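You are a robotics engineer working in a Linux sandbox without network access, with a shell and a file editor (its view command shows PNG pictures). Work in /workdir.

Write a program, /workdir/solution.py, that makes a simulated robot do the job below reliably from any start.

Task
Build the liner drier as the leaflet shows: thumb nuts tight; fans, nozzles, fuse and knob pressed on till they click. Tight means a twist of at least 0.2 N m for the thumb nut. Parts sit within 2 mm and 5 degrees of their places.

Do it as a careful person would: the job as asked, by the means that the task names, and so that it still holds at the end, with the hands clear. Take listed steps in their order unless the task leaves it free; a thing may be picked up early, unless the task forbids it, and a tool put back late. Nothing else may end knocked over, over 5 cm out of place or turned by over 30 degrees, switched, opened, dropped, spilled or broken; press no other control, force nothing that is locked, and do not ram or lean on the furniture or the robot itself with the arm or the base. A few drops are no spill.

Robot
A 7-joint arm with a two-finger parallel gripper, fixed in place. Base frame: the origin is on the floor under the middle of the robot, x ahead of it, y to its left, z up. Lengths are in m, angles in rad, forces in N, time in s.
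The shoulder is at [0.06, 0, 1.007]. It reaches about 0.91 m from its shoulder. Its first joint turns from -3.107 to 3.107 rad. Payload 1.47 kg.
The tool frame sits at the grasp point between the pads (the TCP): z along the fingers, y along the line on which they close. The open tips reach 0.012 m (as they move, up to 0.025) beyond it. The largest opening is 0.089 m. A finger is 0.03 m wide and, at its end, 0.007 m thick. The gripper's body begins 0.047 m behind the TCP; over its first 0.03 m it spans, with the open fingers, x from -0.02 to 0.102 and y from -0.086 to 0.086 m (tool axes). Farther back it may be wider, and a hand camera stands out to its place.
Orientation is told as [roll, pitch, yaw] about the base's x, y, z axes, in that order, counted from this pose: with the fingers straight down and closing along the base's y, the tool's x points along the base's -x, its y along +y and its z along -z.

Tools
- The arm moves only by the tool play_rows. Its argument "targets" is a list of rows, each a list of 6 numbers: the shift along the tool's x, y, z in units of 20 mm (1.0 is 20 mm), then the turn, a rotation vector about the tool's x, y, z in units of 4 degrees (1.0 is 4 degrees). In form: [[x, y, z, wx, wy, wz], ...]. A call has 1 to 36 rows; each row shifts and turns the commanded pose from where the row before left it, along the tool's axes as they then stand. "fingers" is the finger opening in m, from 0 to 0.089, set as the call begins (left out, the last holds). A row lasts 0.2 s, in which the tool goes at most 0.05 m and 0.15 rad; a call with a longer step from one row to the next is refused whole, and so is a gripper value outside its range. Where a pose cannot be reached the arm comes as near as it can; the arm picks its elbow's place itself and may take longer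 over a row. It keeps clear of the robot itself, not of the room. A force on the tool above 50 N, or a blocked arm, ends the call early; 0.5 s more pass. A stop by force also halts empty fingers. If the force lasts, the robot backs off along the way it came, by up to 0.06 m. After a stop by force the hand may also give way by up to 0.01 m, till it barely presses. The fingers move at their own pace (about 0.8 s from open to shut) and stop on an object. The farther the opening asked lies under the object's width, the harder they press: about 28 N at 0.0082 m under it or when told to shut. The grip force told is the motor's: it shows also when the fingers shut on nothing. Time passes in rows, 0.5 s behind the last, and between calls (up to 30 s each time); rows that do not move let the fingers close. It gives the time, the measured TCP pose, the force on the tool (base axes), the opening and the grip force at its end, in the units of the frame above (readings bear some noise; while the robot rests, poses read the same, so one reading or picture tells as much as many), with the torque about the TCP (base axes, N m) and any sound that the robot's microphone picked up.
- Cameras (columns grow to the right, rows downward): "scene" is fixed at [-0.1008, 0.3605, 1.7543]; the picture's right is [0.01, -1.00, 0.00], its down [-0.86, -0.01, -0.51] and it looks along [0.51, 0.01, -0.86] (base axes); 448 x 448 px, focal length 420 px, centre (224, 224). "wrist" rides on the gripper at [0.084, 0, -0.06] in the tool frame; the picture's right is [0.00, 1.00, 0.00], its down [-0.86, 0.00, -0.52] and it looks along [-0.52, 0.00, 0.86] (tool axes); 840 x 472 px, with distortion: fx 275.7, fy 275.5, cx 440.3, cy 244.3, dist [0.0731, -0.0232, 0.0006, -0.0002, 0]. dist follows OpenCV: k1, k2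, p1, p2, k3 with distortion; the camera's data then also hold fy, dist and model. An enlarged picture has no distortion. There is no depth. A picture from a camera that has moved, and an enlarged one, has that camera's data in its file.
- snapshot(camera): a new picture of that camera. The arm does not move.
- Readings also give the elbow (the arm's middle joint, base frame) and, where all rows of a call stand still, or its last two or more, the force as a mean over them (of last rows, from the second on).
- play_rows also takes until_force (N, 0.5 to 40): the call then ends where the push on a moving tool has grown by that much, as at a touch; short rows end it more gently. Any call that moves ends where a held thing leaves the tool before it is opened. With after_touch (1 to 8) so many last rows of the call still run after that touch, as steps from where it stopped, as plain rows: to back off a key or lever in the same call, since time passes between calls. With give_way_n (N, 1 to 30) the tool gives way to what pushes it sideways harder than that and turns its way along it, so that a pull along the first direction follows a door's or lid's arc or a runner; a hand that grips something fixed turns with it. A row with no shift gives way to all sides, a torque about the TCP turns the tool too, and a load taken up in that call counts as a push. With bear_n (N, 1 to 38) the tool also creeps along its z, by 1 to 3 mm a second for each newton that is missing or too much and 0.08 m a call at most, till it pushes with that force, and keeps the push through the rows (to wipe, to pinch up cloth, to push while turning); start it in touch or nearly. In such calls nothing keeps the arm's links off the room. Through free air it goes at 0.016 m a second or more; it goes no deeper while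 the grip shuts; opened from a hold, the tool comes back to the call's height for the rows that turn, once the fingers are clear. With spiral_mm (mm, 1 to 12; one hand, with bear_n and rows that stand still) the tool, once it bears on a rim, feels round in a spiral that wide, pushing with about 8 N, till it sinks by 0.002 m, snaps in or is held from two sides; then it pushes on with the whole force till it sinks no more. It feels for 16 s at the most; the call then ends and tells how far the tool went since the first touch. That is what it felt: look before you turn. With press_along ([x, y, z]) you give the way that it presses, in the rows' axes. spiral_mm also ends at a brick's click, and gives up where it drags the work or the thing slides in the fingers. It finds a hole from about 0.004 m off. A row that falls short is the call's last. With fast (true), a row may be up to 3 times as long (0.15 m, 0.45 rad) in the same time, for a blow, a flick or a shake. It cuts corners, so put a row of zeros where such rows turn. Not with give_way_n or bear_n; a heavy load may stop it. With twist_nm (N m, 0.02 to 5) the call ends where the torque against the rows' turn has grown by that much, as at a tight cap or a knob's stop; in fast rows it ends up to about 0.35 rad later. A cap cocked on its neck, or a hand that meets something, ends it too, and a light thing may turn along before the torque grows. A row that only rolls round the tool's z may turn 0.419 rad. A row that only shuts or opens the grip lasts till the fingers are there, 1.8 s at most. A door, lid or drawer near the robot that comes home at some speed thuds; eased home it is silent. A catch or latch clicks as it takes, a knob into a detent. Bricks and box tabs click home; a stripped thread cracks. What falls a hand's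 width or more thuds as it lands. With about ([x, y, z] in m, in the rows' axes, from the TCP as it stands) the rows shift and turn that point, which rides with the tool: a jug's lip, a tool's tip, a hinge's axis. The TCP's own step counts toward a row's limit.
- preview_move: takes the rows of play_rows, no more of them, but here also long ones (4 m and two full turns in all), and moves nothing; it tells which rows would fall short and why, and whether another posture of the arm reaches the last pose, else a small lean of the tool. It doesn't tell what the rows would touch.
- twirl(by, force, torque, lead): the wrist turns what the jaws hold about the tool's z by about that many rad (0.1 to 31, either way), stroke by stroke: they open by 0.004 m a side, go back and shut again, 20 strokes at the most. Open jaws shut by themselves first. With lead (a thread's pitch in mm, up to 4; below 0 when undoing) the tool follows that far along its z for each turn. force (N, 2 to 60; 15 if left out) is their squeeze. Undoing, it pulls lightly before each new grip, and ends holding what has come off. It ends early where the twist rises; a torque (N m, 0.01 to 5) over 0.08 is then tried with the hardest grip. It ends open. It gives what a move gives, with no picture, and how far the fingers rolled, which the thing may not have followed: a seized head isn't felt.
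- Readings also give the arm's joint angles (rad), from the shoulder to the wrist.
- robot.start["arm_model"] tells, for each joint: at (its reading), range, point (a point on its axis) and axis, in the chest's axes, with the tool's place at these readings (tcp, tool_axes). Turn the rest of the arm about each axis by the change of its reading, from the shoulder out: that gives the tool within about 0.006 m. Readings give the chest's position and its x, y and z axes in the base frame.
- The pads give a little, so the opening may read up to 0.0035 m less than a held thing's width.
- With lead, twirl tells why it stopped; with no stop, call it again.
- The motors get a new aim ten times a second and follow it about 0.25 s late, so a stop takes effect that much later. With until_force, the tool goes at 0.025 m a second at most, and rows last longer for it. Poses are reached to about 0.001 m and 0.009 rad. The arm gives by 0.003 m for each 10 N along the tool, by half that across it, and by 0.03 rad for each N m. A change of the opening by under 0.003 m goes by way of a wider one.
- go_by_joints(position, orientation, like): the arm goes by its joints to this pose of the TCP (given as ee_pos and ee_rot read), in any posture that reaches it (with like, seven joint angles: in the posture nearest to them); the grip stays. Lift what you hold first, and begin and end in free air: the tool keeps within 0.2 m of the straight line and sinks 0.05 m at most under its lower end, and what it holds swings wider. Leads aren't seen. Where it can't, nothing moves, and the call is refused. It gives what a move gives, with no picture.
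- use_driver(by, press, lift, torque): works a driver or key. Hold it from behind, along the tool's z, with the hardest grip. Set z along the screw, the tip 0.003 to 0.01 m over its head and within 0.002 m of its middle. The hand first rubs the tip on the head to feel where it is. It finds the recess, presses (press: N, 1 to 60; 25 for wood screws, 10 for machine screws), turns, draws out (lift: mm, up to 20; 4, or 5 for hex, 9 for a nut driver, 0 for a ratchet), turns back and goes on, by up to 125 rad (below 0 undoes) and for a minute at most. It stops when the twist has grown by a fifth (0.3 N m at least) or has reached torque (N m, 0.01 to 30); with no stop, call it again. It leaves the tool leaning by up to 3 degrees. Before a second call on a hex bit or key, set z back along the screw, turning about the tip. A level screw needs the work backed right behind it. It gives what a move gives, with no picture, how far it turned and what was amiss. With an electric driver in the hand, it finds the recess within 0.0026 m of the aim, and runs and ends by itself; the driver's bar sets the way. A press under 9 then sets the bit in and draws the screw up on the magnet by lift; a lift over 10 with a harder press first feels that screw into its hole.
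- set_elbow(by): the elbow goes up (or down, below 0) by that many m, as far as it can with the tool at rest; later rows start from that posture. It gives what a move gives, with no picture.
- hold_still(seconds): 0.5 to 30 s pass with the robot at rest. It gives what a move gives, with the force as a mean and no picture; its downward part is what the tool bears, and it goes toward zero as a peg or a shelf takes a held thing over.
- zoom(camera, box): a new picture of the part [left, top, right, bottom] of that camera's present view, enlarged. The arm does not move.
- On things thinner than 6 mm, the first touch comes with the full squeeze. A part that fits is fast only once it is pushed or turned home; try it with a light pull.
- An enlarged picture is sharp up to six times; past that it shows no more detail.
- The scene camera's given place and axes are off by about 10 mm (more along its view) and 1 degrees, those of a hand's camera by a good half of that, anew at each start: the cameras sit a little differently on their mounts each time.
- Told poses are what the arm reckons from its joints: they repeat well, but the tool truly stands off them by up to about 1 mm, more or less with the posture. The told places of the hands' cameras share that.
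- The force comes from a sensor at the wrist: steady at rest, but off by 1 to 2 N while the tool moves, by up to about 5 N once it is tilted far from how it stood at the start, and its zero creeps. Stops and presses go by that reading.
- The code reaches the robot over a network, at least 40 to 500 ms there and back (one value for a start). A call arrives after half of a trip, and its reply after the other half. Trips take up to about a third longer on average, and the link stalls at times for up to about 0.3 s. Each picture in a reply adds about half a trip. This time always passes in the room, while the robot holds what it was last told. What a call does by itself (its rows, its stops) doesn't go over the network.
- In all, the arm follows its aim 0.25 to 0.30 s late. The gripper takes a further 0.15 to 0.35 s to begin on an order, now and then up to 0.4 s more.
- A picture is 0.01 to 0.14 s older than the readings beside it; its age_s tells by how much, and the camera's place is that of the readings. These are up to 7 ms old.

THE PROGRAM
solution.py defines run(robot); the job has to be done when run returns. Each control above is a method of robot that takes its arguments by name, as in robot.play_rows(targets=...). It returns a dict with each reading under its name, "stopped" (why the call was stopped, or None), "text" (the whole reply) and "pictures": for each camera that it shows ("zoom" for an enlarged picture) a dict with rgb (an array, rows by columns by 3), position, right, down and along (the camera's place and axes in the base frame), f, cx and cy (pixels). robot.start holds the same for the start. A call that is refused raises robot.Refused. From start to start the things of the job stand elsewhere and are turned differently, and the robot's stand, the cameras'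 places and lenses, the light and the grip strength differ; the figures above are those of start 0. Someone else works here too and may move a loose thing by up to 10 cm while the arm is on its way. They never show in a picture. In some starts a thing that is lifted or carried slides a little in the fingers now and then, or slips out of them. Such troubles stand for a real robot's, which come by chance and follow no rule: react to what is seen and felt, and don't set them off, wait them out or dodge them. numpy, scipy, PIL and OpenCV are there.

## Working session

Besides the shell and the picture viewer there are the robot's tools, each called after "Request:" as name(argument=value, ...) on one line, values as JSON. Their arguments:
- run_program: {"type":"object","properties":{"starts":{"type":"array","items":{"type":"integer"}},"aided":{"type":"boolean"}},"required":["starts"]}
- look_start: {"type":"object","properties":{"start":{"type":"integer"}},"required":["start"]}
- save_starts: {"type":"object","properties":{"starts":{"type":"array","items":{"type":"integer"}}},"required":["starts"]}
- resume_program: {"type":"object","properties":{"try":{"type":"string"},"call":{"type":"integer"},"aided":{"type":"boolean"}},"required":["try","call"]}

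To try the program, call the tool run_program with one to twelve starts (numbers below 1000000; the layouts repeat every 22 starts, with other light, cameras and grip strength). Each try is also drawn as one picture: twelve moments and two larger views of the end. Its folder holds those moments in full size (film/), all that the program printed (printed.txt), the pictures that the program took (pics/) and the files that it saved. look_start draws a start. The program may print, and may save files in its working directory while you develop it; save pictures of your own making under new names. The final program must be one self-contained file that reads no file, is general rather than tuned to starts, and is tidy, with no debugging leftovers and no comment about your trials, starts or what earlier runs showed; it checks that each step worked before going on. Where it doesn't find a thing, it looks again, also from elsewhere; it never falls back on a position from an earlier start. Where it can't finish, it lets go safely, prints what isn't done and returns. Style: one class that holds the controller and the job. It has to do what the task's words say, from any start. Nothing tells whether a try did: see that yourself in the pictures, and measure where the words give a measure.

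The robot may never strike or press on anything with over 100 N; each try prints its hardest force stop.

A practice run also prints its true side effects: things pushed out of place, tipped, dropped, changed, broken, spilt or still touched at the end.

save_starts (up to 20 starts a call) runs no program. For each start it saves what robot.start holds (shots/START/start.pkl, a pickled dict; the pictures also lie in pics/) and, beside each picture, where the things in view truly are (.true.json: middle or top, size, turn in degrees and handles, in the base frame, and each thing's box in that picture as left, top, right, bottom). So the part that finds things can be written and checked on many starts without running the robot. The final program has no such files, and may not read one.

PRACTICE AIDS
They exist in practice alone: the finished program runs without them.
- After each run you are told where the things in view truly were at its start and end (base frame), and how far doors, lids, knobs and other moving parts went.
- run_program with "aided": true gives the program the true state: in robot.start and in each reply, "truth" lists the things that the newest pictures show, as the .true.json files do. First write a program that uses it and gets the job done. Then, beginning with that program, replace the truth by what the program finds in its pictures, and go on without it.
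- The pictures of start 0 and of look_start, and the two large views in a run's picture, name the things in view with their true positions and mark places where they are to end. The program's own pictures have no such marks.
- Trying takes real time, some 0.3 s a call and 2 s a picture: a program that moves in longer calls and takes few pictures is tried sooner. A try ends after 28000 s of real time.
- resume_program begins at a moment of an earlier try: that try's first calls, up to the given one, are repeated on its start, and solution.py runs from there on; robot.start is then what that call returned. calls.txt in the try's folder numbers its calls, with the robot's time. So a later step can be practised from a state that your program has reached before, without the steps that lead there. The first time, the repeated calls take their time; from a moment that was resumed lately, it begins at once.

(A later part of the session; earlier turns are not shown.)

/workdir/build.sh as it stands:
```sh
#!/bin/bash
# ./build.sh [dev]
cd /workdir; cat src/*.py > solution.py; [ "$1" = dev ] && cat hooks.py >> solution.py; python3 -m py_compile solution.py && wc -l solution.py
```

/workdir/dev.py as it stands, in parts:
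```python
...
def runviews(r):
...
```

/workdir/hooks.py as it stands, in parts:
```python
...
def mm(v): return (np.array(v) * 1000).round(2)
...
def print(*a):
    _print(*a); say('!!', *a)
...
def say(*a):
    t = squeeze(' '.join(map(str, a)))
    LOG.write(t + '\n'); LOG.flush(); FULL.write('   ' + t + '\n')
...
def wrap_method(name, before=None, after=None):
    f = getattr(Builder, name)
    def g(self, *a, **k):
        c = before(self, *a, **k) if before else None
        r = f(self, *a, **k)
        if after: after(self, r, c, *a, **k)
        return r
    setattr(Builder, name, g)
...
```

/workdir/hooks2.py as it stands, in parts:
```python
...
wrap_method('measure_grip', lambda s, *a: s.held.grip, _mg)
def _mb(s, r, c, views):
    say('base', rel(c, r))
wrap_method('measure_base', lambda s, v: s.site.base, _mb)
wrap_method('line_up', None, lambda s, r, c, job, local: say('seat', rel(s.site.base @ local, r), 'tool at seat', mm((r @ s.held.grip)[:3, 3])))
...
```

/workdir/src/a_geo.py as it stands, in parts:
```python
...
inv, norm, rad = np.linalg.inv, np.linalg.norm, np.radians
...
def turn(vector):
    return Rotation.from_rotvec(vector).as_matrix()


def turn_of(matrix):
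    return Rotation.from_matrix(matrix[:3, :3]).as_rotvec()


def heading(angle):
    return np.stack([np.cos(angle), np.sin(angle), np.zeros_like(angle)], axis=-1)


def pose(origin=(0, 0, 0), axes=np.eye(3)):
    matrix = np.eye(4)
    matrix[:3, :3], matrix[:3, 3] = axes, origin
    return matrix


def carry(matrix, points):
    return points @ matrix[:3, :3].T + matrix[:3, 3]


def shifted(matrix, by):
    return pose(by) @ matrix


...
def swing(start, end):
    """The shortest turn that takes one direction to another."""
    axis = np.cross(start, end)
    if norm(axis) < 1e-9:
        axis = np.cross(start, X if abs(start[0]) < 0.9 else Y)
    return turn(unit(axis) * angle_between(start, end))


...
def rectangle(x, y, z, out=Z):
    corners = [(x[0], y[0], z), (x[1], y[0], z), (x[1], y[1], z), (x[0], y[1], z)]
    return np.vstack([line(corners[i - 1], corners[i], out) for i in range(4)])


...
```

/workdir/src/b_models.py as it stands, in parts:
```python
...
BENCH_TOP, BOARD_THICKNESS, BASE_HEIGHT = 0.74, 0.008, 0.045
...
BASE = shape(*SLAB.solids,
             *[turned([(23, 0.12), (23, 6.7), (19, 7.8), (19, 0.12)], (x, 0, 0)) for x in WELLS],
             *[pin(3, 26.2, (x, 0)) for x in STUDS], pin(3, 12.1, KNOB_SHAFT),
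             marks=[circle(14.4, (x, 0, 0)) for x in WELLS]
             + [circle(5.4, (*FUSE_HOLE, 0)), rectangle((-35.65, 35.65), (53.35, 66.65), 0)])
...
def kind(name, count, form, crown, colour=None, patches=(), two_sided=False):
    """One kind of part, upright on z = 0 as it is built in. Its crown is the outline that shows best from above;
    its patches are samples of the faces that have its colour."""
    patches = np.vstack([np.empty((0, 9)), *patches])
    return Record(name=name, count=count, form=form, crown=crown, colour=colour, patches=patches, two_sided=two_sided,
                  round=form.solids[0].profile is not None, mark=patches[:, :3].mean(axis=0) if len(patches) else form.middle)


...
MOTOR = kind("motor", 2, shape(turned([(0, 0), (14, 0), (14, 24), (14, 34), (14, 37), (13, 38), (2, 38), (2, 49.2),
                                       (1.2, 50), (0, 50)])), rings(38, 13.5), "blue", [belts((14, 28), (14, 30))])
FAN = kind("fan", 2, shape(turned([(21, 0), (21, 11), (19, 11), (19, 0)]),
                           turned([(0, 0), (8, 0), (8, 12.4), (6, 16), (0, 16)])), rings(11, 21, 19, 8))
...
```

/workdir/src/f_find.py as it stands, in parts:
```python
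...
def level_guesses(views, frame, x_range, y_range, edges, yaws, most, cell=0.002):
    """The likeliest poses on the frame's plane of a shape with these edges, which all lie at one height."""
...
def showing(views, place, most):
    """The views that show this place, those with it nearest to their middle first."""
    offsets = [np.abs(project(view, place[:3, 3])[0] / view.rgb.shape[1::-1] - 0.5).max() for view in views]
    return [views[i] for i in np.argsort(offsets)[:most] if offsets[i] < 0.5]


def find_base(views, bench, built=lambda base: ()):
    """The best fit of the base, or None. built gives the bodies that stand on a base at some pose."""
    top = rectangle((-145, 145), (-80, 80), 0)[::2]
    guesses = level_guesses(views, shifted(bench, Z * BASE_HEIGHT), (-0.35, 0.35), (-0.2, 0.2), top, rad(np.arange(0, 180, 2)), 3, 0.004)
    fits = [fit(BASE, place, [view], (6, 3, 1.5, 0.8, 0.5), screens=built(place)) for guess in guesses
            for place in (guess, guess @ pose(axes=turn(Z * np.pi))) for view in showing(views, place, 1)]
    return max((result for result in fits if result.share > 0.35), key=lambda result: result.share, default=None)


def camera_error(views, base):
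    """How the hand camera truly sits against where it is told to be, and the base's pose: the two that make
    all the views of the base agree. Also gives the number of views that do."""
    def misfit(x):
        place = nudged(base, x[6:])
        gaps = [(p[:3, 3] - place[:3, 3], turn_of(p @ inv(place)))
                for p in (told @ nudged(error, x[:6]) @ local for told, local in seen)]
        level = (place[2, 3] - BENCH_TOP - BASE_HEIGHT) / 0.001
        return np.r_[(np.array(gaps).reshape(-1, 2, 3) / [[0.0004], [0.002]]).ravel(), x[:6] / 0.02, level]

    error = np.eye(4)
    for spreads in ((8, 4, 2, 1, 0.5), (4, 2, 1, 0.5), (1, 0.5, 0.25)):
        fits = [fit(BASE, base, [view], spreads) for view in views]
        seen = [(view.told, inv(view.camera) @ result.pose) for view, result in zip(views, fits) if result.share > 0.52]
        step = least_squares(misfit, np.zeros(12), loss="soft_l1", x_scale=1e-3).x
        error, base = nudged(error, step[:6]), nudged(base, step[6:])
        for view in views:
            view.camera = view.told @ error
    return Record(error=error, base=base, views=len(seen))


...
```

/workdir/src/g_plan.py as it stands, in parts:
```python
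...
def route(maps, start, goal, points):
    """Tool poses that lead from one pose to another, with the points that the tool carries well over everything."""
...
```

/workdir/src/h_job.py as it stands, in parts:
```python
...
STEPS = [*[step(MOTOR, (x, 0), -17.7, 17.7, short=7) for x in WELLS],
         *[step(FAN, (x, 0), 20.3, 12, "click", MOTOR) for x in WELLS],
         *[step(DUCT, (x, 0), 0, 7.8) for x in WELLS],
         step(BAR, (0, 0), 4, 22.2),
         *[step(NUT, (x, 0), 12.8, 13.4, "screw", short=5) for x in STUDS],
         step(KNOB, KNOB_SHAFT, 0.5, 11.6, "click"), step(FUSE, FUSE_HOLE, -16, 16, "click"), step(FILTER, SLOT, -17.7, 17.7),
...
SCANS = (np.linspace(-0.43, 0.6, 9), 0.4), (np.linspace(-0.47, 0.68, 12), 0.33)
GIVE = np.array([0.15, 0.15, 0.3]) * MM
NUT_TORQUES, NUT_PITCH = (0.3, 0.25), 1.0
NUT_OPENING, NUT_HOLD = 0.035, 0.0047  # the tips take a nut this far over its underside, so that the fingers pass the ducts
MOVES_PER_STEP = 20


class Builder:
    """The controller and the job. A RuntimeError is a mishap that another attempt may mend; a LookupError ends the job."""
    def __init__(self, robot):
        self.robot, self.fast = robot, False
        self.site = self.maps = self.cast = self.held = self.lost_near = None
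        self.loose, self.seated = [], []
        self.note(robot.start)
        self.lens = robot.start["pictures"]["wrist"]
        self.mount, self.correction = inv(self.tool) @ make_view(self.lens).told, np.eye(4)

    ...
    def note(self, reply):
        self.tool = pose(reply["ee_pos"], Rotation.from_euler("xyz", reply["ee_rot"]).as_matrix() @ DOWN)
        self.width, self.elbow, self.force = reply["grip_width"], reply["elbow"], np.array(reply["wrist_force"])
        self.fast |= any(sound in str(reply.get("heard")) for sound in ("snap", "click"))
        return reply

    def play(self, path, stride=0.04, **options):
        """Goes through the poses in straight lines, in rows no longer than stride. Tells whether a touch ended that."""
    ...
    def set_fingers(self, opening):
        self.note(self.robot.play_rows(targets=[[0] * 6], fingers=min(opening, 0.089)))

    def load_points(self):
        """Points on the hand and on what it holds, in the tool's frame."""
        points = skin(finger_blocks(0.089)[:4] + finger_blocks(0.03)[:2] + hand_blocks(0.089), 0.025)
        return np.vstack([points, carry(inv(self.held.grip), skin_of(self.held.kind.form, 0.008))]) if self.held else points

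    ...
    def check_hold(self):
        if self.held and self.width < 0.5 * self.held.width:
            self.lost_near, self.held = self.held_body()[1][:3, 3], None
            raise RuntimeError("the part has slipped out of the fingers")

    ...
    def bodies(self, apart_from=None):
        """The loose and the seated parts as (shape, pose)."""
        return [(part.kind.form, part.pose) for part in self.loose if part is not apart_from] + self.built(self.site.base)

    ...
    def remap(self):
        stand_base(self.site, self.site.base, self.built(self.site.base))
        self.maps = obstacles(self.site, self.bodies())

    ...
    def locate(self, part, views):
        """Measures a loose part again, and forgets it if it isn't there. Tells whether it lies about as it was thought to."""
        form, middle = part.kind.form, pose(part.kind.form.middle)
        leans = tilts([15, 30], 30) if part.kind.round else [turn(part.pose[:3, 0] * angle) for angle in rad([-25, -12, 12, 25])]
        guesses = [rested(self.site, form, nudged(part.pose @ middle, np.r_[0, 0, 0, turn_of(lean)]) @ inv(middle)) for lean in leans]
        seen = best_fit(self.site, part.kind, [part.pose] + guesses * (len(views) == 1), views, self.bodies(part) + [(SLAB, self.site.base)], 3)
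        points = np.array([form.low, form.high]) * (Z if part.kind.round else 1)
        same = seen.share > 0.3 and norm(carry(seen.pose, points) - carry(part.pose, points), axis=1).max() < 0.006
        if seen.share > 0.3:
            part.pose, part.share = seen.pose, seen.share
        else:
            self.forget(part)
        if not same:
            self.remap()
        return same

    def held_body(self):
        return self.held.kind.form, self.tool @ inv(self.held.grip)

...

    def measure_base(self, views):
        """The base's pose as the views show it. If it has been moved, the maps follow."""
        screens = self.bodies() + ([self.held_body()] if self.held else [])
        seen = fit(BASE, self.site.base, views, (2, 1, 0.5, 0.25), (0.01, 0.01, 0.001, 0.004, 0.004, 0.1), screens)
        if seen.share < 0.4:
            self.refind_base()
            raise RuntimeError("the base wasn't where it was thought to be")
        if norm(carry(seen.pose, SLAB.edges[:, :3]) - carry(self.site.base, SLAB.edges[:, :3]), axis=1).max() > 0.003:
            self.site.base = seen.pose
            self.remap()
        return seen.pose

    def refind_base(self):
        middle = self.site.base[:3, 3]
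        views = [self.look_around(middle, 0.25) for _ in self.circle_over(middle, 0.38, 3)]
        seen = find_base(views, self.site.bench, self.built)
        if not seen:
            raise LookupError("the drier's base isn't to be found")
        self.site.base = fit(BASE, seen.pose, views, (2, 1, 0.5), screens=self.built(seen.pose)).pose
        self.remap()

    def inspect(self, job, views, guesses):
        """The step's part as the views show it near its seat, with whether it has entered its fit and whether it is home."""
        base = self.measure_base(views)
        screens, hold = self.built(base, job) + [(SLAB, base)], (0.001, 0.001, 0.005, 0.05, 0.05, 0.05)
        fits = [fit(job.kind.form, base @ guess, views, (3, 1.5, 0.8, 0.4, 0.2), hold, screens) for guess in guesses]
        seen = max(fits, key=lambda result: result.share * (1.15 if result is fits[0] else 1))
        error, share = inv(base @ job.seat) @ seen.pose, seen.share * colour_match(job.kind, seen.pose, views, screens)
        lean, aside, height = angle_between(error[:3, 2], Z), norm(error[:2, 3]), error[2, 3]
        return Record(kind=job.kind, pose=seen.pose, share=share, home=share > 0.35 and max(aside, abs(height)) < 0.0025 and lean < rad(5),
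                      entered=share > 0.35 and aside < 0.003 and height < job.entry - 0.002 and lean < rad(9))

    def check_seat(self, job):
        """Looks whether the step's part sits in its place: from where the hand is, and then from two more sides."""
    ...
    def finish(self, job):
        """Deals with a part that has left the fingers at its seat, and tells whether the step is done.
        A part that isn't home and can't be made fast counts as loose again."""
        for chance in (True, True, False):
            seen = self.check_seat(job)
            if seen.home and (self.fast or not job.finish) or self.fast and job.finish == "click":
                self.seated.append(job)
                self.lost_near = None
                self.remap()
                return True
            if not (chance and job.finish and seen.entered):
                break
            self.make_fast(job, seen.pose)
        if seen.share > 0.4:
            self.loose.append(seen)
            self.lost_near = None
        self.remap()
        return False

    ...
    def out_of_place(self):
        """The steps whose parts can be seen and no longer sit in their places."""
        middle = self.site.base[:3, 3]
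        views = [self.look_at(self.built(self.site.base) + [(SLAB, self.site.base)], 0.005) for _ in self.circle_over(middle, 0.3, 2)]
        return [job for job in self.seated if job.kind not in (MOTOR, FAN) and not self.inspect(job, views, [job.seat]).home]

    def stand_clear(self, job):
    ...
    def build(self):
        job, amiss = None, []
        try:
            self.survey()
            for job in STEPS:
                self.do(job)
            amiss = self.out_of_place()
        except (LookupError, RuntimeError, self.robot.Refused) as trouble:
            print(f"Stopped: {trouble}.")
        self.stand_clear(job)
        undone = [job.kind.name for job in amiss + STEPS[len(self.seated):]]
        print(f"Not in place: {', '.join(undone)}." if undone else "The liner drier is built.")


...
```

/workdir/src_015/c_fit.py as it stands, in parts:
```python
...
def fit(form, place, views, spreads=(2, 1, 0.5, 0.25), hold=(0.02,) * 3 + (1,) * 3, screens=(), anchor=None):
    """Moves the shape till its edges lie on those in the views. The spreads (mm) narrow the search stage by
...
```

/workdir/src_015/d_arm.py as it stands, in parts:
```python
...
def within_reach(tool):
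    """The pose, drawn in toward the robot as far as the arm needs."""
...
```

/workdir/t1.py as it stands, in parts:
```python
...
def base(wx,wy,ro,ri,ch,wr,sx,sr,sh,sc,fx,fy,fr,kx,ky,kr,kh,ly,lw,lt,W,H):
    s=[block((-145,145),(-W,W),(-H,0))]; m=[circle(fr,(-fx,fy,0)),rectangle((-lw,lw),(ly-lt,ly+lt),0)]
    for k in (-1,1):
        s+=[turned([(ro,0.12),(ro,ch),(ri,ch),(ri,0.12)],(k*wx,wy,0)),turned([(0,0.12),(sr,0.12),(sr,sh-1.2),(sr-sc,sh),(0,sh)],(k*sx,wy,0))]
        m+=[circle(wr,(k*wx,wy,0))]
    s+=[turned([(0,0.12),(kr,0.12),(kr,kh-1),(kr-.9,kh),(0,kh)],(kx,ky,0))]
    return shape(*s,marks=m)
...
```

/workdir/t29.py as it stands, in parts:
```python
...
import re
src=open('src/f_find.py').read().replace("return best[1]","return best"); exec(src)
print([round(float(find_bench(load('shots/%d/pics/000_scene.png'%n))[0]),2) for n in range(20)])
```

```bash
cd /workdir && cat src/g_plan.py
```

```text
# ---------------------------------------------------------------- planning grips and paths

def band(width, low, high, half_length=0.0, frame=np.eye(4)):
    """Two faces (mm) that the fingers may close on along the frame's y; on a round part they are mere lines."""
    xs = ticks(-half_length, half_length, 3)
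    face = np.array([(x, width / 2, z) for x in xs for z in np.arange(low + 0.25, high, 0.5)])
    across = np.arange(0, max(half_length - 5, 16), 3 if half_length < 20 else 8)
    tips = np.array([(x, 0, z) for x in np.r_[-across[:0:-1], across] for z in np.arange(low - 1.5, high + 6, 1 if high - low < 13 else 3)])
    return Record(width=width * MM, faces=carry(frame, np.array([face, face * [1, -1, 1]]) * MM), tips=carry(frame, tips * MM),
                  axes=frame[:3, :3], share=0.5 / min(len(xs), 4), enough=min(high - low, 18))


BANDS = {"motor": [band(28, 0, 37)], "fan": [band(42, 0, 11)], "duct": [band(54, 24, 66)], "clamp bar": [band(21.7, 0, 8.65, 71)],
         "thumb nut": [band(26, 0, 12)], "knob": [band(26, 0, 12)], "fuse": [band(18, 16, 29)],
         "heater barrel": [band(54, 9, 36)], "nozzle": [band(54, 9, 24)],
         "filter": [band(12, 18, 42, 35), band(70, 12, 42, 4.5, pose(axes=turn(Z * np.pi / 2))), band(42, 0, 12, 35, inv(FILTER_FLAT))]}
FINGER_GAP, HOVER, CAMERA = 0.0045, 0.05, np.array([0.084, 0, -0.06])


@lru_cache(maxsize=None)
def hand_points(width, opening):
    """Points on the finger tips, on the rest of the fingers and on the hand, as they shut from opening to width."""
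    opened = finger_blocks(opening)
    return skin(opened[:2] + finger_blocks(width)[:2], 0.006), skin(opened[2:], 0.008), skin(hand_blocks(opening), 0.014)


def grips(kind, faces, axes):
    """The sound ways to close on a band with the tool's axes so: tool poses in the part's frame, their costs and
    the opening that they need."""
    across, along, depth = np.moveaxis((faces.faces - faces.tips[:, None, None]) @ axes * [1, 1, -1] / MM, -1, 0)
    touch = np.clip(depth / 3, 0, 1) * np.clip((15 - np.abs(across)) / 3, 0, 1) * (depth < 32) + 1e-9
    extent = touch.sum(axis=2).min(axis=1) * faces.share
    aside, middle = (np.average(value, axis=2, weights=touch).mean(axis=1) for value in (across, along))
    origins = faces.tips + np.outer(middle * MM, axes[:, 1]) - axes[:, 2] * tip_reach(faces.width)
    costs = 2 * (1 - np.minimum(extent / faces.enough, 1)) ** 2 + 0.3 * (aside / 15) ** 2
    costs += 0.3 * (1 - np.minimum((depth * touch).max(axis=(1, 2)) / 26, 1)) + (0 if kind.round else 20 * np.abs(faces.tips[:, 0]))
    origins, costs = origins[extent > 3], costs[extent > 3]
    points = (skin_of(kind.form, 0.005) - origins[:, None]) @ axes
    between = (np.abs(points[..., 0]) < 0.018) & (points[..., 2] < tip_reach(faces.width) + 0.002)
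    needed = 2 * (np.abs(points[..., 1]) * between).max(axis=1)
    opening = round(max(np.median(needed) if len(needed) else 0, faces.width) + 2 * FINGER_GAP, 3)
    sound = (needed < opening - FINGER_GAP) & (opening < 0.089)
    for solid in hand_blocks(faces.width):
        sound &= ~np.all((points > solid.low - 0.007) & (points < solid.high + 0.007), axis=2).any(axis=1)
    return np.array([pose(origin, axes) for origin in origins[sound]]), costs[sound], opening


def alike(kind, place, either_way=True):
    """All the poses in which the part would lie just the same, or those that leave the same side up."""
    if kind.round:
        place = place @ pose(axes=turn(Z * np.arctan2(place[2, 1], place[2, 0])))
    spins = [pose(axes=turn(Z * angle)) for angle in rad(np.arange(0, 360, 10 if kind.round else 180))]
    flips = [np.eye(4), pose(Z * kind.form.high[2], OUTWARD)][:1 + (kind.two_sided and either_way)]
    return np.array([place @ flip @ spin for flip in flips for spin in spins])


def obstacles(site, bodies, ground=None):
    """The height map of the site (or this one) with these bodies on it, bare and widened by four margins."""
    heights = raised(site.fixed if ground is None else ground, site.bench, bodies)
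    snug, near = widened(heights, 0.002), widened(heights, 0.006)
    roomy = widened(near, 0.008)
    return Record(bench=site.bench, bare=heights, snug=snug, near=near, roomy=roomy, wide=widened(widened(roomy, 0.016), 0.016))


def lean_cost(fingers):
    lean = angle_between(fingers, -Z)
    return np.where(lean < rad(66), 0.5 * lean + lean ** 2, np.inf)


def arm_strain(maps, tools):
    """How awkward each of the tool poses is for the arm; infinite where it can't be taken."""
    arm = posture(tools)
    links = np.stack([arm.elbow + (arm.wrist - arm.elbow) * share for share in (0, 0.3, 0.6, 0.8, 1)], axis=1)
    able = (links[..., 2] - maps.wide[cells_of(maps.bench, links)]).min(axis=1) > 0.06
    able &= (arm.spare > 0.004) & (arm.span > 0.25) & (np.abs(arm.roll) < ROLL_LIMIT) & (arm.twist < 1.3) & (arm.bend > 0.15)
    able &= norm(tools[:, :2, 3] - SHOULDER[:2], axis=1) > 0.2
    cost = 0.02 * arm.roll ** 2 + 0.3 * arm.twist ** 2 + np.maximum(0.5 - arm.bend, 0) + 15 * np.maximum(0.03 - arm.spare, 0)
    return np.where(able, cost, np.inf)


def strain(maps, tools, width, opening):
    """How hard it is to bring the hand to each of the tool poses and take it away again; infinite where it can't be done."""
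    tips, fingers, hand = hand_points(width, opening)
    sight = ticks(CAMERA - Z * HOVER, Z * 0.015, 0.008)[:-3]

    def over(heights, points, least, penalty=np.inf, back=0.0):
        return lambda stack: np.where(headroom(heights, maps.bench, stack, points - Z * back) > least, 0, penalty)

    cost = np.zeros(len(tools))
    for test in (over(maps.snug, tips, 0.0013), lambda stack: arm_strain(maps, stack), over(maps.near, hand, 0.005),
                 over(maps.snug, fingers, 0.003), over(maps.snug, tips, 0.0013, back=0.02), over(maps.near, hand, 0.005, back=HOVER),
                 lambda stack: 0.3 * (arm_strain(maps, pose(Z * HOVER) @ stack) + arm_strain(maps, stack @ pose(-Z * HOVER))),
                 over(maps.near, tips, 0.0013, 0.3), over(maps.near, fingers, 0.003, 0.3), over(maps.roomy, hand, 0.012, 0.4),
                 over(maps.bare, sight, 0, 0.4)):
        left = np.isfinite(cost)
        if left.any():
            cost[left] += test(tools[left])
    return cost


def goal_costs(goals, fingers):
    """What each goal costs by itself and by the lean of the fingers, which are given in the part's frame."""
    fingers = goals.poses[:, :3, :3] @ fingers
    lean = angle_between(fingers, -Z)
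    return goals.costs + lean_cost(fingers) + np.where(lean <= goals.steepest, 2 * lean * goals.final, np.inf)


def best_goals(maps, goals, poses, width):
    """The cost and pose of the best goal for each of these grips, which all have the same axes."""
    costs = goal_costs(goals, poses[0, :3, 2])
    order = np.argsort(costs)[:max(min(np.isfinite(costs).sum(), 150), 1)]
    tools = (goals.poses[order, None] @ poses).reshape(-1, 4, 4)
    table = costs[order, None] + strain(maps, tools, width, round(width + 2 * FINGER_GAP, 3)).reshape(len(order), -1)
    return table.min(axis=0), goals.poses[order[table.argmin(axis=0)]]


def best_transfer(maps, kind, place, goals, loose):
    """The cheapest way to take a part from its place to one of the goals, or None. A loose grip may close on the
    part askew, and leaves it lying less exactly."""
    starts, options, best = alike(kind, place), [], Record(cost=np.inf)
    skews = product((0, -12, 12, -24, 24), (0,) if kind.round else (0, -15, 15, -30, 30)) if loose else [(0, 0)]
    for faces, (tip, twist), pitch in product(BANDS[kind.name], skews, rad(np.arange(-180, 180, 10 if loose else 5))):
        axes = faces.axes @ turn(Z * rad(twist)) @ turn(X * rad(tip)) @ turn(Y * pitch) @ OUTWARD
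        start_costs = lean_cost(starts[:, :3, :3] @ axes[:, 2]) + (abs(tip) + abs(twist)) / 20
        options.append((start_costs, goal_costs(goals, axes[:, 2]).min(), faces, axes))
    for start_costs, least, faces, axes in sorted(options, key=lambda option: option[0].min() + option[1]):
        able = start_costs + least < best.cost
        poses, costs, opening = grips(kind, faces, axes) if able.any() else ([], None, None)
        if len(poses):
            picks = strain(maps, (starts[able, None] @ poses).reshape(-1, 4, 4), faces.width, opening).reshape(able.sum(), -1)
            picks += start_costs[able, None] + costs
            order = np.argsort(picks.min(axis=0))
            for batch in np.array_split(order, len(order) // 12 + 1):
                if picks[:, batch[0]].min() + least < best.cost:
                    totals, ends = best_goals(maps, goals, poses[batch], faces.width)
                    totals += picks[:, batch].min(axis=0)
                    i = totals.argmin()
                    if totals[i] < best.cost:
                        best = Record(cost=totals[i], grip=poses[batch[i]], width=faces.width, opening=opening, goal=ends[i],
                                      start=starts[able][picks[:, batch[i]].argmin()], final=goals.final, loose=loose)
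    return best if np.isfinite(best.cost) else None


def free_spots(site, maps, count):
    """Points on level stretches of the bench with room round them, well within the arm's reach."""
    x, y = np.meshgrid(*[corner + np.arange(size) * CELL for corner, size in zip(MAP_CORNER, MAP_SIZE)], indexing="ij")
    points = carry(site.bench, np.dstack([x, y, site.bare_floor - site.bench[2, 3]]))
    level = widened(site.bare_floor, 0.036) + widened(-site.bare_floor, 0.036) < 0.001
    room = ndimage.distance_transform_edt((maps.bare < site.bare_floor + 0.002) & (site.bare_floor > BENCH_TOP - 0.01)) * CELL
    radius = norm(points[..., :2] - SHOULDER[:2], axis=-1)
    score = np.where(level & (y < 0.15) & (room > 0.04), np.minimum(room, 0.11), -1) - 0.4 * np.maximum(np.abs(radius - 0.5) - 0.1, 0)
    spots = []
    while len(spots) < count and score.max() > 0:
        spots.append(points[np.unravel_index(score.argmax(), score.shape)])
        score[norm(points - spots[-1], axis=-1) < 0.08] = -1
    return spots


def spot_goals(site, maps, kind, spots, attitudes):
    """Goals at these spots, for a part that is put down in one of the attitudes at any yaw. A part on its side is
    best left with its axis across the arm's line, and one that is to stand is best not let go aslant."""
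    poses, costs = [pose(Z * 9)], [np.inf]
    for attitude in attitudes:
        points = (skin_of(kind.form, 0.008) - kind.form.middle) @ attitude.T
        lying = abs(attitude[2, 2]) < 0.7
        for spot, yaw in product(spots, rad(np.arange(0, 360, 15))):
            spin, outward = turn(Z * (yaw + bearing(spot))), heading(bearing(spot))
            if np.all(maps.near[cells_of(site.bench, points @ spin.T + spot)] < spot[2] + 0.001):
                axes = spin @ attitude
                poses.append(pose(spot - Z * points[:, 2].min() - axes @ kind.form.middle, axes))
                costs.append(2 * (axes[:, 2] @ outward) ** 2 if lying else 3 * norm(axes[:2, 2]))
    return Record(poses=np.array(poses), costs=np.array(costs), steepest=np.pi, final=False)


def stages(site, maps, kind, place, seat):
    """The sets of goals for a part, the best first, each with whether a loose grip will do: its seat; upright at a
    free spot; the same, though let go aslant; on its side across the arm's line; and as it lies now."""
    yield Record(poses=alike(kind, seat, False), costs=0.0, steepest=rad(4 if kind is NUT else 22), final=True), False
    spots = free_spots(site, maps, 3)
    yield spot_goals(site, maps, kind, spots, [np.eye(3)]), False
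    slants = [turn(axis * rad(angle)) for axis in (X, Y) for angle in (-30, -15, 15, 30) if kind.form.high[2] < 0.02]
    yield spot_goals(site, maps, kind, spots, [np.eye(3)] + slants), True
    if kind is not BAR:
        side = turn(X * np.pi / 2)
        sides = [squared(kind, pose(axes=side @ turn(Z * spin)))[:3, :3] for spin in rad(np.arange(0, 360, 10 if kind.round else 180))]
        yield spot_goals(site, maps, kind, spots, sides), True
    if place[2, 2] < -0.7:
        yield spot_goals(site, maps, kind, spots, [OUTWARD]), True


def shoves(site, maps, kind, place):
    """The straight pushes that the part has room for: where each meets it, its way and length, and where it should leave the part."""
    points = skin_of(kind.form, 0.003)
    cloud, centre = carry(place, points), carry(place, kind.form.middle)
    ground, spread = max(site.bare_floor[cells_of(site.bench, cloud)].max(), cloud[:, 2].min()), np.var(cloud[:, :2], axis=0).sum()
    for way, offset in product(heading(rad(np.arange(0, 360, 20))), (0, -0.03, 0.03, -0.055, 0.055)):
        along, aside = (cloud - centre) @ way, (cloud - centre) @ np.cross(Z, way) - offset
        left, right = (along[np.abs(aside - side) < 0.002].min(initial=1) for side in (-0.004, 0.004))
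        if max(left, right) == 1 or abs(left - right) > 0.006:
            continue
        contact, moved = centre + way * (left + right) / 2 + np.cross(Z, way) * offset, place
        contact[2] = cloud[norm((cloud - contact)[:, :2], axis=1) < 0.006, 2].max()
        for count in range(1, 21):
            middle = carry(moved, kind.form.middle)
            lever = np.cross(Z, contact + way * 0.005 * (count - 1) - middle)
            shift = np.linalg.solve(np.eye(3) + np.outer(lever, lever) / spread, way * 0.005)
            moved = pose(middle + shift, turn(Z * (lever @ shift) / spread)) @ pose(-middle) @ moved
            under = maps.bare[cells_of(site.bench, carry(moved, points))]
            if under.max() > ground + 0.002 or under.min() < BENCH_TOP - 0.01:
                break
            if count in (3, 5, 8, 13, 20):
                end = squared(kind, moved)
                drop = carry(end, points)[:, 2].min() - site.bare_floor[cells_of(site.bench, middle)]
                yield Record(contact=contact, way=way, length=0.005 * count, end=shifted(end, -Z * drop))


def best_shove(site, maps, kind, place):
    """For a part that can't be gripped where it lies: the two ends of a push with shut fingers that should mend that, or None."""
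    plain = [(faces.width, grips(kind, faces, faces.axes @ turn(Y * pitch) @ OUTWARD)) for faces in BANDS[kind.name]
             for pitch in rad([0, -12, 12, 180])]
    plain = [(width, poses[np.argsort(costs)[::3]], opening) for width, (poses, costs, opening) in plain if len(poses)]

    def hardship(shove):
        starts = alike(kind, shove.end)[::3 if kind.round else 1]
        costs = np.concatenate([strain(maps, tools, width, opening) + lean_cost(tools[:, :3, 2]) for width, poses, opening in plain
                                for tools in [(starts[:, None] @ poses).reshape(-1, 4, 4)]])
        return min(costs.min(), 4) - 0.3 * np.log1p(np.isfinite(costs).sum()) + 3 * norm((shove.end[:3, 3] - SHOULDER)[:2])

    crowded, tips = obstacles(site, [(kind.form, place)], maps.bare), hand_points(0, 0)[0]
    for shove in sorted(shoves(site, maps, kind, place), key=hardship):
        options = []
        for lean, roll, back in product(rad(np.arange(0, 46, 7.5)), rad(np.arange(-150, 151, 15)), (0.006, 0.014)):
            axes = tool_from([bearing(shove.contact), 1, 0, 0, -lean, roll])[:3, :3]
            toes = tips @ axes.T
            toes = toes[toes[:, 2] < toes[:, 2].min() + 0.003]
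            toe = toes[toes @ shove.way > (toes @ shove.way).max() - 0.003].mean(axis=0) * [1, 1, 0] + Z * toes[:, 2].min()
            options.append([pose(shove.contact - toe + shove.way * length, axes) for length in np.linspace(-back, shove.length, 6)])
        options = np.array(options)
        depth = headroom(maps.snug, site.bench, options.reshape(-1, 4, 4), tips).reshape(len(options), -1).min(axis=1) - 0.002
        options[..., 2, 3] -= np.minimum(depth, 0.012)[:, None]
        options = options[depth > 0.0035]
        if len(options):
            costs = strain(maps, options.reshape(-1, 4, 4), 0, 0).reshape(len(options), -1).max(axis=1)
            costs += strain(crowded, options[:, 0], 0, 0) + lean_cost(options[:, 0, :3, 2])
            if np.isfinite(costs.min()):
                return Record(start=options[costs.argmin(), 0], end=options[costs.argmin(), -1], way=shove.way, result=shove.end)
    return None


def route(maps, start, goal, points):
    """Tool poses that lead from one pose to another, with the points that the tool carries well over everything."""
    first, change = arm_terms(start), arm_terms(goal) - arm_terms(start)
    change[0] = wrap(change[0])
    length = norm([change[0] * max(first[1], first[1] + change[1]), change[1], change[2]])
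    terms = first + np.outer(ticks(0, 1, 1 / (1 + max(length / 0.04, (abs(change[0] + change[5]) + norm(change[3:5])) / 0.12))), change)
    heights = np.maximum(maps.wide, BENCH_TOP + 0.075)
    for _ in range(3):
        path = np.array([within_reach(tool_from(row)) for row in terms])
        needed = ndimage.maximum_filter1d(terms[:, 2] + 0.02 - headroom(heights, maps.bench, path, points), 3)
        needed = np.maximum(needed, terms[:, 2])
        terms[:, 2] = np.minimum(np.maximum.accumulate(needed), np.maximum.accumulate(needed[::-1])[::-1])
    path = [within_reach(tool_from(row)) for row in terms]
    return [path[0], *path, path[-1], goal]
```

```bash
cd /workdir && cat S; ls runs | tail -8; awk '/=== step 15/,/=== step 16/' runs/017_start19/log.txt | cut -c1-190 | head -60
```

```text
#!/bin/bash
# S run : one-line-per-step summary of what is unusual
for R in /workdir/runs/${1}*; do echo "## $(basename $R)"; python3 - $R <<'P'
import re,sys
out=[];cur='';last=None
for l in open(sys.argv[1]+'/log.txt'):
    l=l.strip(); t=None
    if l.startswith('=== step'): p=l.split(); out.append(cur); cur='[%s %s @%s]'%(p[2],p[3][:3],p[p.index('call')+1]); continue
    if l.startswith('plan'):
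        m=re.match(r'plan (\S+) (final )?(loose )?.* r(\S+) lean (\d+)',l); t='plan none' if not m else None if m[2] and float(m[1])<1 else 'plan%s%s r%s l%s'%(m[1],'L'*bool(m[3]),m[4],m[5])
    elif l.startswith('#'):
        if 'twirl' in l: t='tw'+('!' if 'torque asked' in l else ' '+l.split('|')[1][:60] if l.count('|') and l.split('|')[1] else '')
        elif 'bear_n' in l:
            f=re.search(r'mF\[(.*?)\]',l); f=[round(float(x)) for x in f[1].split(',')] if f else ''
            st=l.split('|')[1] if '|' in l else ''
            t=('sp' if 'spiral' in l else 'b'+re.search(r'bear_n=(\d+)',l)[1]+str(f).replace(' ',''))+('*' if 'snap' in l else '')+('' if 'sank' in st or not st else '<'+st[:70]+'>')
        elif 'until_force' in l and 'snap' in l: t='touch*'
        else: t=l.split()[0]+' '+' '.join(l.split('|')[1:])[:130]
    elif re.match(r'(locate|base|seat|parts|grip|inspect HOME|cal)',l): pass
    else: t=l[:150]
    if t: cur+=' '+t+';'
out.append(cur); print(' '.join(o for o in out if ';' in o))
P
done
013_start9
014_start31
015_start9
016_start0
016_start10
017_start15
017_start19
017_start8
=== step 15 nozzle call 491 cpu 69
plan 1.39 loose grip [-13. 0. 6.] [-0. -120. -0.] r0.82 lean 30
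locate share 0.56 [3.32 1.01 1.71] [1.5 -2.8 0.7] tilt 103.2
locate share 0.68 [-0.47 -0.23 -0.12] [-0.2 0.6 1.8] tilt 103.8
grip share 0.60 [0.4 0.8 -1.6] [1.3 -1.4 0.7]
grip share 0.51 [0.8 -0.8 -0.9] [3.4 -0.7 2.2]
put down 507
plan 5.09 grip [-17. 0. 29.] [0. -65. 0.] r0.60 lean 40
locate share 0.59 [0.43 2.64 -1.49] [1.3 -0.2 12.8] tilt 106.0
plan 5.10 grip [-17. 0. 29.] [0. -65. 0.] r0.60 lean 40
locate share 0.63 [0.02 -0.18 -0.28] [-0. 0. -21.8] tilt 106.0
plan 5.10 grip [-17. 0. 29.] [0. -65. 0.] r0.60 lean 40
locate share 0.60 [-0.02 0.12 -0.04] [-0. -0. 26.8] tilt 106.0
plan 5.10 grip [-17. 0. 29.] [0. -65. 0.] r0.60 lean 40
locate share 0.62 [0.01 0.25 0.15] [0.1 -0. 19.4] tilt 106.0
plan 5.10 grip [-17. 0. 29.] [0. -65. 0.] r0.60 lean 40
locate share 0.61 [0.08 -0. -0.06] [0. 0. -2.9] tilt 106.0
locate share 0.70 [-0.13 -0.04 0.04] [0. -0. 3.6] tilt 106.0
grip share 0.62 [1. -0.1 -0.3] [-0. 0.7 -0.1]
grip share 0.58 [1.2 0.1 1. ] [0. -0. 0.]
put down 535
plan 0.24 final grip [0. 0. 32.] [0. 0. 0.] r0.50 lean 0
locate share 0.60 [-0.71 0.28 -0.05] [-0. -0. -8.] tilt 0.0
locate share 0.74 [0.13 -0.36 -0.88] [-0. 0.1 -10.2] tilt 0.1
grip share 0.53 [-0. 0.8 -0.4] [-0.1 0.1 -0. ]
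grip share 0.50 [-0. -0.6 0.2] [-0.1 0.1 0. ]
base [-0.25 -0.13 -0.7 ] [0.2 -0.1 -0.1]
seat [-0.62 -0.28 -0.56] [0.2 -0.1 -0.1] tool at seat [444.99 423.23 903.45]
#552 play_ bear_n=8 spiral_mm=3 n8 p[445.8 422.6 903.8] F[-0.1 0. -0.2] w54.0 mF[-1.06, -0.95, 7.25] |row 8: sank|{'heard': 'snap'}
#553 play_ bear_n=8 give_way_n=2 n8 p[446. 422.9 903.6] F[-1.7 -1. 8.1] w54.0 mF[-1.75, -1.22, 6.84] 
base [-0.36 -0.04 -0.46] [0.4 0. -0.1]
inspect HOME nozz share 0.56 [-1.2 -1.2 -0. ] tilt 0.8
base [-0.14 0.13 -0.57] [-0. 0. -0.1]
inspect HOME duct share 0.64 [0.2 0.4 -0.2] tilt 0.3
base [-0.14 0.13 -0.57] [-0. 0. -0.1]
inspect HOME duct share 0.57 [0.2 0. -1.5] tilt 1.2
base [-0.14 0.13 -0.57] [-0. 0. -0.1]
inspect HOME clam share 0.79 [-0.1 0.2 1.6] tilt 2.2
base [-0.14 0.13 -0.57] [-0. 0. -0.1]
inspect HOME thum share 0.60 [0.1 0. -0.6] tilt 1.9
base [-0.14 0.13 -0.57] [-0. 0. -0.1]
inspect HOME thum share 0.55 [-0. -0.3 -0.8] tilt 0.4
base [-0.14 0.13 -0.57] [-0. 0. -0.1]
inspect HOME knob share 0.61 [-0. 0.2 0.9] tilt 1.3
base [-0.14 0.13 -0.57] [-0. 0. -0.1]
inspect HOME fuse share 0.72 [-0.4 -0.4 -0.1] tilt 1.3
base [-0.14 0.13 -0.57] [-0. 0. -0.1]
inspect HOME filt share 0.65 [0.6 -0.8 -0.3] tilt 1.2
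base [-0.14 0.13 -0.57] [-0. 0. -0.1]
inspect HOME heat share 0.51 [0.8 -0.4 -1.3] tilt 2.5
base [-0.14 0.13 -0.57] [-0. 0. -0.1]
inspect NOT heat share 0.32 [-0.75 -1.54 -2.72] [-1.5 0.3 -0.1] tilt 1.7
base [-0.14 0.13 -0.57] [-0. 0. -0.1]
inspect HOME nozz share 0.62 [-0.2 -0.7 -0.1] tilt 1.0
base [-0.14 0.13 -0.57] [-0. 0. -0.1]
inspect HOME nozz share 0.65 [-0.5 -1.3 0.5] tilt 1.0
!! Not in place: heater barrel.
end cpu 83
```

```bash
cd /workdir && python3 - <<'E'
import re
p='src/h_job.py'; s=open(p).read()
def rep(a,b):
    global s
    assert s.count(a)==1,(s.count(a),a)
    s=s.replace(a,b)
rep("""        points = np.array([form.low, form.high]) * (Z if part.kind.round else 1)
""","""        points = np.array([form.low, form.high]) * (Z if part.kind.round else 1)
        if part.kind.round:
            seen.pose[:3, :3] = swing(part.pose[:3, 2], seen.pose[:3, 2]) @ part.pose[:3, :3]
""")
rep('''    def measure_base(self, views):
        """The base's pose as the views show it. If it has been moved, the maps follow."""
        screens = self.bodies() + ([self.held_body()] if self.held else [])
        seen = fit(BASE, self.site.base, views, (2, 1, 0.5, 0.25), (0.01, 0.01, 0.001, 0.004, 0.004, 0.1), screens)
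        if seen.share < 0.4:
''','''    def measure_base(self, views, body):
        """The base's pose as the views show it past this body. If it has been moved, the maps follow."""
        seen = fit(BASE, self.site.base, views, (2, 1, 0.5, 0.25), LEVEL, self.bodies() + [body])
        if seen.share < 0.3:
''')
rep('''        seen = find_base(views, self.site.bench, self.built)
        if not seen:
            raise LookupError("the drier's base isn't to be found")
        self.site.base = fit(BASE, seen.pose, views, (2, 1, 0.5), screens=self.built(seen.pose)).pose
        self.remap()
''','''        fits = [fit(BASE, place, views, (6, 3, 1.5, 0.8, 0.5), LEVEL, self.built(place))
                for place in [self.site.base] + base_guesses(views, self.site.bench)]
        seen = max(fits, key=lambda result: result.share)
        if seen.share > 0.3:
            self.site.base = seen.pose
            self.remap()
''')
rep("base = self.measure_base(views)\n        screens, hold","base = self.measure_base(views, (job.kind.form, self.site.base @ job.seat))\n        screens, hold")
rep("base = self.measure_base(views)\n        goal = base","base = self.measure_base(views, self.held_body())\n        goal = base")
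rep("home=share > 0.35 and max(aside, abs(height)) < 0.0025 and lean < rad(5),","home=share > 0.35 and max(aside, height, -0.6 * height) < 0.0025 and lean < rad(5),")
rep("""        return [job for job in self.seated if job.kind not in (MOTOR, FAN) and not self.inspect(job, views, [job.seat]).home]
""","""        doubtful = [job for job in self.seated if job.kind not in (MOTOR, FAN) and not self.inspect(job, views, [job.seat]).home]
        return [job for job in doubtful if not self.check_seat(job).home]
""")
rep("MOVES_PER_STEP = 20\n","MOVES_PER_STEP = 20\n")
open(p,'w').write(s)
p='src/f_find.py'; s=open(p).read()
a=s.index("def find_base"); b=s.index("def camera_error")
s=s[:a]+'''def base_guesses(views, bench):
    """The likeliest poses of the base by its outline, each both ways round."""
    top = rectangle((-145, 145), (-80, 80), 0)[::2]
    guesses = level_guesses(views, shifted(bench, Z * BASE_HEIGHT), (-0.35, 0.35), (-0.2, 0.2), top, rad(np.arange(0, 180, 2)), 3, 0.004)
    return [guess @ pose(axes=turn(Z * yaw)) for guess in guesses for yaw in (0, np.pi)]


def find_base(views, bench):
    """The best fit of the bare base in one of the views, or None."""
    fits = [fit(BASE, place, [view], (6, 3, 1.5, 0.8, 0.5)) for place in base_guesses(views, bench) for view in showing(views, place, 1)]
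    return max((result for result in fits if result.share > 0.35), key=lambda result: result.share, default=None)


'''+s[b:]
open(p,'w').write(s)
p='src/h_job.py'; s=open(p).read()
rep("GIVE = np.array","LEVEL = 0.01, 0.01, 0.001, 0.004, 0.004, 0.1  # how far the base may lie from where it is sought, as fit() takes it\nGIVE = np.array")
open(p,'w').write(s)
E
sed -i 's/def _mb(s, r, c, views):/def _mb(s, r, c, views, b):/; s/lambda s, v: s.site.base, _mb/lambda s, v, b: s.site.base, _mb/' hooks2.py
cat > t31.py <<'E'
from dev import *
V,st=runviews('017_start8'); views=[V[n] for n in (159,161,163)]; bench,base=st['site'][0],st['site'][3]
built=lambda b:[(j.kind.form,b@j.seat) for j in STEPS[:4]]
for place in [base]+base_guesses(views,bench):
    r=fit(BASE,place,views,(6,3,1.5,.8,.5),LEVEL,built(place)); print(round(r.share,2),(inv(base)@r.pose)[:3,3],np.degrees(turn_of(inv(base)@r.pose)))
R='/workdir/runs/017_start8'
calls=[int(l.split()[0]) for l in open(R+'/calls.txt') if 'zoom' in l]; print(calls[-8:])
vs=[V[n] for n in calls[-5:-3]]
for n in (4,5): print(n, fit(BASE,base,vs,(2,1,.5,.25),LEVEL,[(j.kind.form,base@j.seat) for j in STEPS[:n]]).share)
rng=np.random.default_rng(0)
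for d in (.004,.007,.01,.02,.05,.1):
    o=[]
    for a in np.arange(8)*np.pi/4:
        b=shifted(base,heading(a)*d); r=fit(BASE,b,vs,(2,1,.5,.25),LEVEL,[(j.kind.form,b@j.seat) for j in STEPS[:5]]); o.append('%.2f/%.0f'%(r.share,norm((r.pose-base)[:3,3])*1000))
    print(d,o)
E
OMP_NUM_THREADS=1 python3 t31.py; tail -12 runs/017_start8/log.txt | cut -c1-160
```

```text
0.44 [0.     0.0002 0.0001] [0.0053 0.0416 0.0074]
0.45 [0.     0.0002 0.0001] [0.0223 0.028  0.0107]
0.32 [0.     0.0003 0.    ] [  -0.0587   -0.0091 -179.9977]
0.08 [-0.0092  0.2613 -0.0019] [ 0.1187 -0.1447  9.5312]
0.09 [-0.0093  0.2613 -0.0018] [   0.2768    0.1721 -170.4826]
0.06 [-0.0009  0.1715 -0.0006] [-0.0824  0.0004  5.7973]
0.06 [-0.0017  0.1718 -0.    ] [   0.1323    0.1112 -173.7654]
[144, 146, 147, 156, 157, 159, 161, 163]
4 0.3752813071581663
5 0.6872096707096167
0.004 ['0.65/0', '0.66/0', '0.68/0', '0.70/0', '0.72/0', '0.70/0', '0.66/0', '0.66/0']
0.007 ['0.14/5', '0.31/8', '0.17/7', '0.20/7', '0.63/0', '0.34/7', '0.23/6', '0.21/6']
0.01 ['0.08/11', '0.29/11', '0.19/7', '0.17/9', '0.09/13', '0.33/15', '0.16/6', '0.18/13']
0.02 ['0.09/20', '0.24/17', '0.15/18', '0.10/19', '0.18/21', '0.10/18', '0.06/22', '0.07/19']
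0.05 ['0.03/52', '0.08/53', '0.09/51', '0.06/48', '0.10/51', '0.05/46', '0.02/48', '0.04/48']
0.1 ['0.09/97', '0.03/100', '0.02/104', '0.07/103', '0.03/100', '0.05/97', '0.02/101', '0.03/99']
inspect HOME fan share 0.65 [-0.5 0. -0.2] tilt 0.3
=== step 4 duct call 134 cpu 30
plan 0.00 final grip [0. 0. 56.] [0. 0. 0.] r0.55 lean 0
locate share 0.68 [-0.25 0.17 -0.05] [0. -0. -14.3] tilt 0.0
locate share 0.80 [0.01 -0. -0. ] [-0. -0. 6.7] tilt 0.0
grip share 0.56 [0.3 -0.7 -0.8] [0.1 -0.5 -0. ]
grip share 0.53 [0.1 0.1 0.6] [-0. 0.6 0. ]
base [-0.18 0.07 -0.26] [0.1 0. -0.1]
seat [-0.18 0.27 -0.2 ] [0.1 0. -0.1] tool at seat [363.18 188.47 841.8 ]
!! Stopped: the drier's base isn't to be found.
!! Not in place: duct, duct, clamp bar, thumb nut, thumb nut, knob, fuse, filter, heater barrel, heater barrel, nozzle, nozzle.
end cpu 33
```

```bash
cd /workdir && python3 - <<'E'
p='src/h_job.py'; s=open(p).read()
def rep(a,b):
    global s
    assert s.count(a)==1,(s.count(a),a)
    s=s.replace(a,b)
rep("""            if seen.home and (self.fast or not job.finish) or self.fast and job.finish == "click":
                self.seated.append(job)
""","""            sure = self.fast or not job.finish
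            if seen.home and (sure or not chance) or self.fast and job.finish == "click":
                self.seated.append(job)
                self.unsure += [] if sure else [job.kind.name]
""")
rep("self.loose, self.seated = [], []","self.loose, self.seated, self.unsure = [], [], []")
rep("""        print(f"Not in place: {', '.join(undone)}." if undone else "The liner drier is built.")
""","""        print(f"Not in place: {', '.join(undone)}." if undone else "All parts of the liner drier are in place.")
        if self.unsure:
            print(f"Not heard to click or felt to be tight: {', '.join(self.unsure)}.")
""")
open(p,'w').write(s)
E
cat >> hooks2.py <<'E'
_fit0 = fit
def fit(form, *a, **k):
    r = _fit0(form, *a, **k)
    if form is BASE: fit.base_share = r.share
    return r
def _mb2(s, r, c, *a):
    if fit.base_share < 0.5: say('LOW base share %.2f' % fit.base_share)
wrap_method('measure_base', None, _mb2)
wrap_method('refind_base', lambda s: say('REFIND BASE', s.robot.n))
# ---- fault injection: FAKE = {step: ('drop', fraction) | ('nopress',) | ('halfscrew',)}
def fake(s, what):
    f = FAKE.get(len(s.seated))
    return f if f and f[0] == what else None
_travel = Builder.travel
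def _tv(s, goal, opening=None):
    f = s.held and fake(s, 'drop')
    if f:
        del FAKE[len(s.seated)]
        path = route(s.maps, s.tool, within_reach(goal), s.load_points())
        s.play(path[:max(int(len(path) * f[1]), 1)])
        if len(f) > 2: s.play([shifted(s.tool, np.array(f[2]))])
        say('FAKE DROP at', mm(s.held_body()[1][:3, 3]), 'base frame', mm(carry(inv(s.site.base), s.held_body()[1][:3, 3])))
        s.set_fingers(s.width + 0.02); s.set_fingers(0); s.check_hold()
    return _travel(s, goal, opening)
Builder.travel = _tv
_press = Builder.press
def _pr(s, force, **k):
    if s.held and fake(s, 'nopress'): return say('FAKE no press')
    return _press(s, force, **k)
Builder.press = _pr
_screw = Builder.screw
def _sc(s, torque):
    if fake(s, 'halfscrew'):
        del FAKE[len(s.seated)]; say('FAKE half screw')
        s.note(s.robot.twirl(by=12, force=15, torque=torque, lead=NUT_PITCH)); s.fast = False
        return
    return _screw(s, torque)
Builder.screw = _sc
E
cat > opts.py <<'E'
RESUME=None;STOP=99
FAKE={0:('drop',0.5),3:('drop',1.0),5:('drop',0.4),7:('halfscrew',),8:('drop',1.0,(0.012,0,0)),9:('nopress',),10:('nopress',),11:('drop',0.5),13:('drop',0.5),14:('nopress',)}
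E
./build.sh dev
```

```text
1793 solution.py
```

Request:
run_program(starts=[30])

```text
start 30: the program ran to its end; ended at 1971 s after 1033 calls; force stops 0; side effects: none; picture: runs/018_start30/film.png
truly, at the start (base frame, m): liner drier base middle [0.445, 0.247, 0.775], turned 35.0 degrees; fan motor middle [0.17, 0.272, 0.765], turned 160.0 degrees; air duct middle [0.319, 0.564, 0.781], turned 90.0 degrees; heater barrel middle [0.286, 0.409, 0.766], turned -33.0 degrees; fan motor middle [0.497, 0.027, 0.765], turned -28.0 degrees; air duct middle [0.605, -0.086, 0.781], turned -47.0 degrees; heater barrel middle [0.618, 0.1, 0.763], turned -30.0 degrees; clamp bar middle [0.825, -0.211, 0.744], turned 112.0 degrees; air filter middle [0.189, 0.366, 0.754], turned -45.0 degrees; fan middle [0.407, 0.445, 0.756], turned 26.0 degrees; nozzle middle [0.245, 0.308, 0.782], turned -52.0 degrees; thumb nut middle [0.215, 0.232, 0.746], turned 84.0 degrees; fan middle [0.632, -0.174, 0.748], turned 9.0 degrees; nozzle middle [0.864, 0.003, 0.782], turned 95.0 degrees; thumb nut middle [0.756, -0.039, 0.754], turned 65.0 degrees; timer knob middle [0.535, -0.069, 0.748], turned 50.0 degrees
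truly, at the end (base frame, m): liner drier base middle [0.445, 0.246, 0.775], turned 36.0 degrees; air duct middle [0.526, 0.305, 0.818], turned -88.0 degrees; heater barrel middle [0.299, 0.511, 0.766], turned -43.0 degrees; air duct middle [0.364, 0.189, 0.818], turned -10.0 degrees; heater barrel middle [0.525, 0.305, 0.861], turned 3.0 degrees; nozzle middle [0.299, 0.511, 0.814], turned -43.0 degrees; nozzle middle [0.364, 0.189, 0.878], turned 133.0 degrees; green parts board middle [0.272, 0.421, 0.749], turned -45.0 degrees
motor: the part has slipped out of the fingers
fan: the part has slipped out of the fingers
duct: the part has slipped out of the fingers
thumb nut: the part has slipped out of the fingers
filter: the part has slipped out of the fingers
filter: the arm didn't get where it was sent
heater barrel: the part has slipped out of the fingers
nozzle: the part has slipped out of the fingers
Stopped: no nozzle is to be found.
Not in place: nozzle, nozzle.
```

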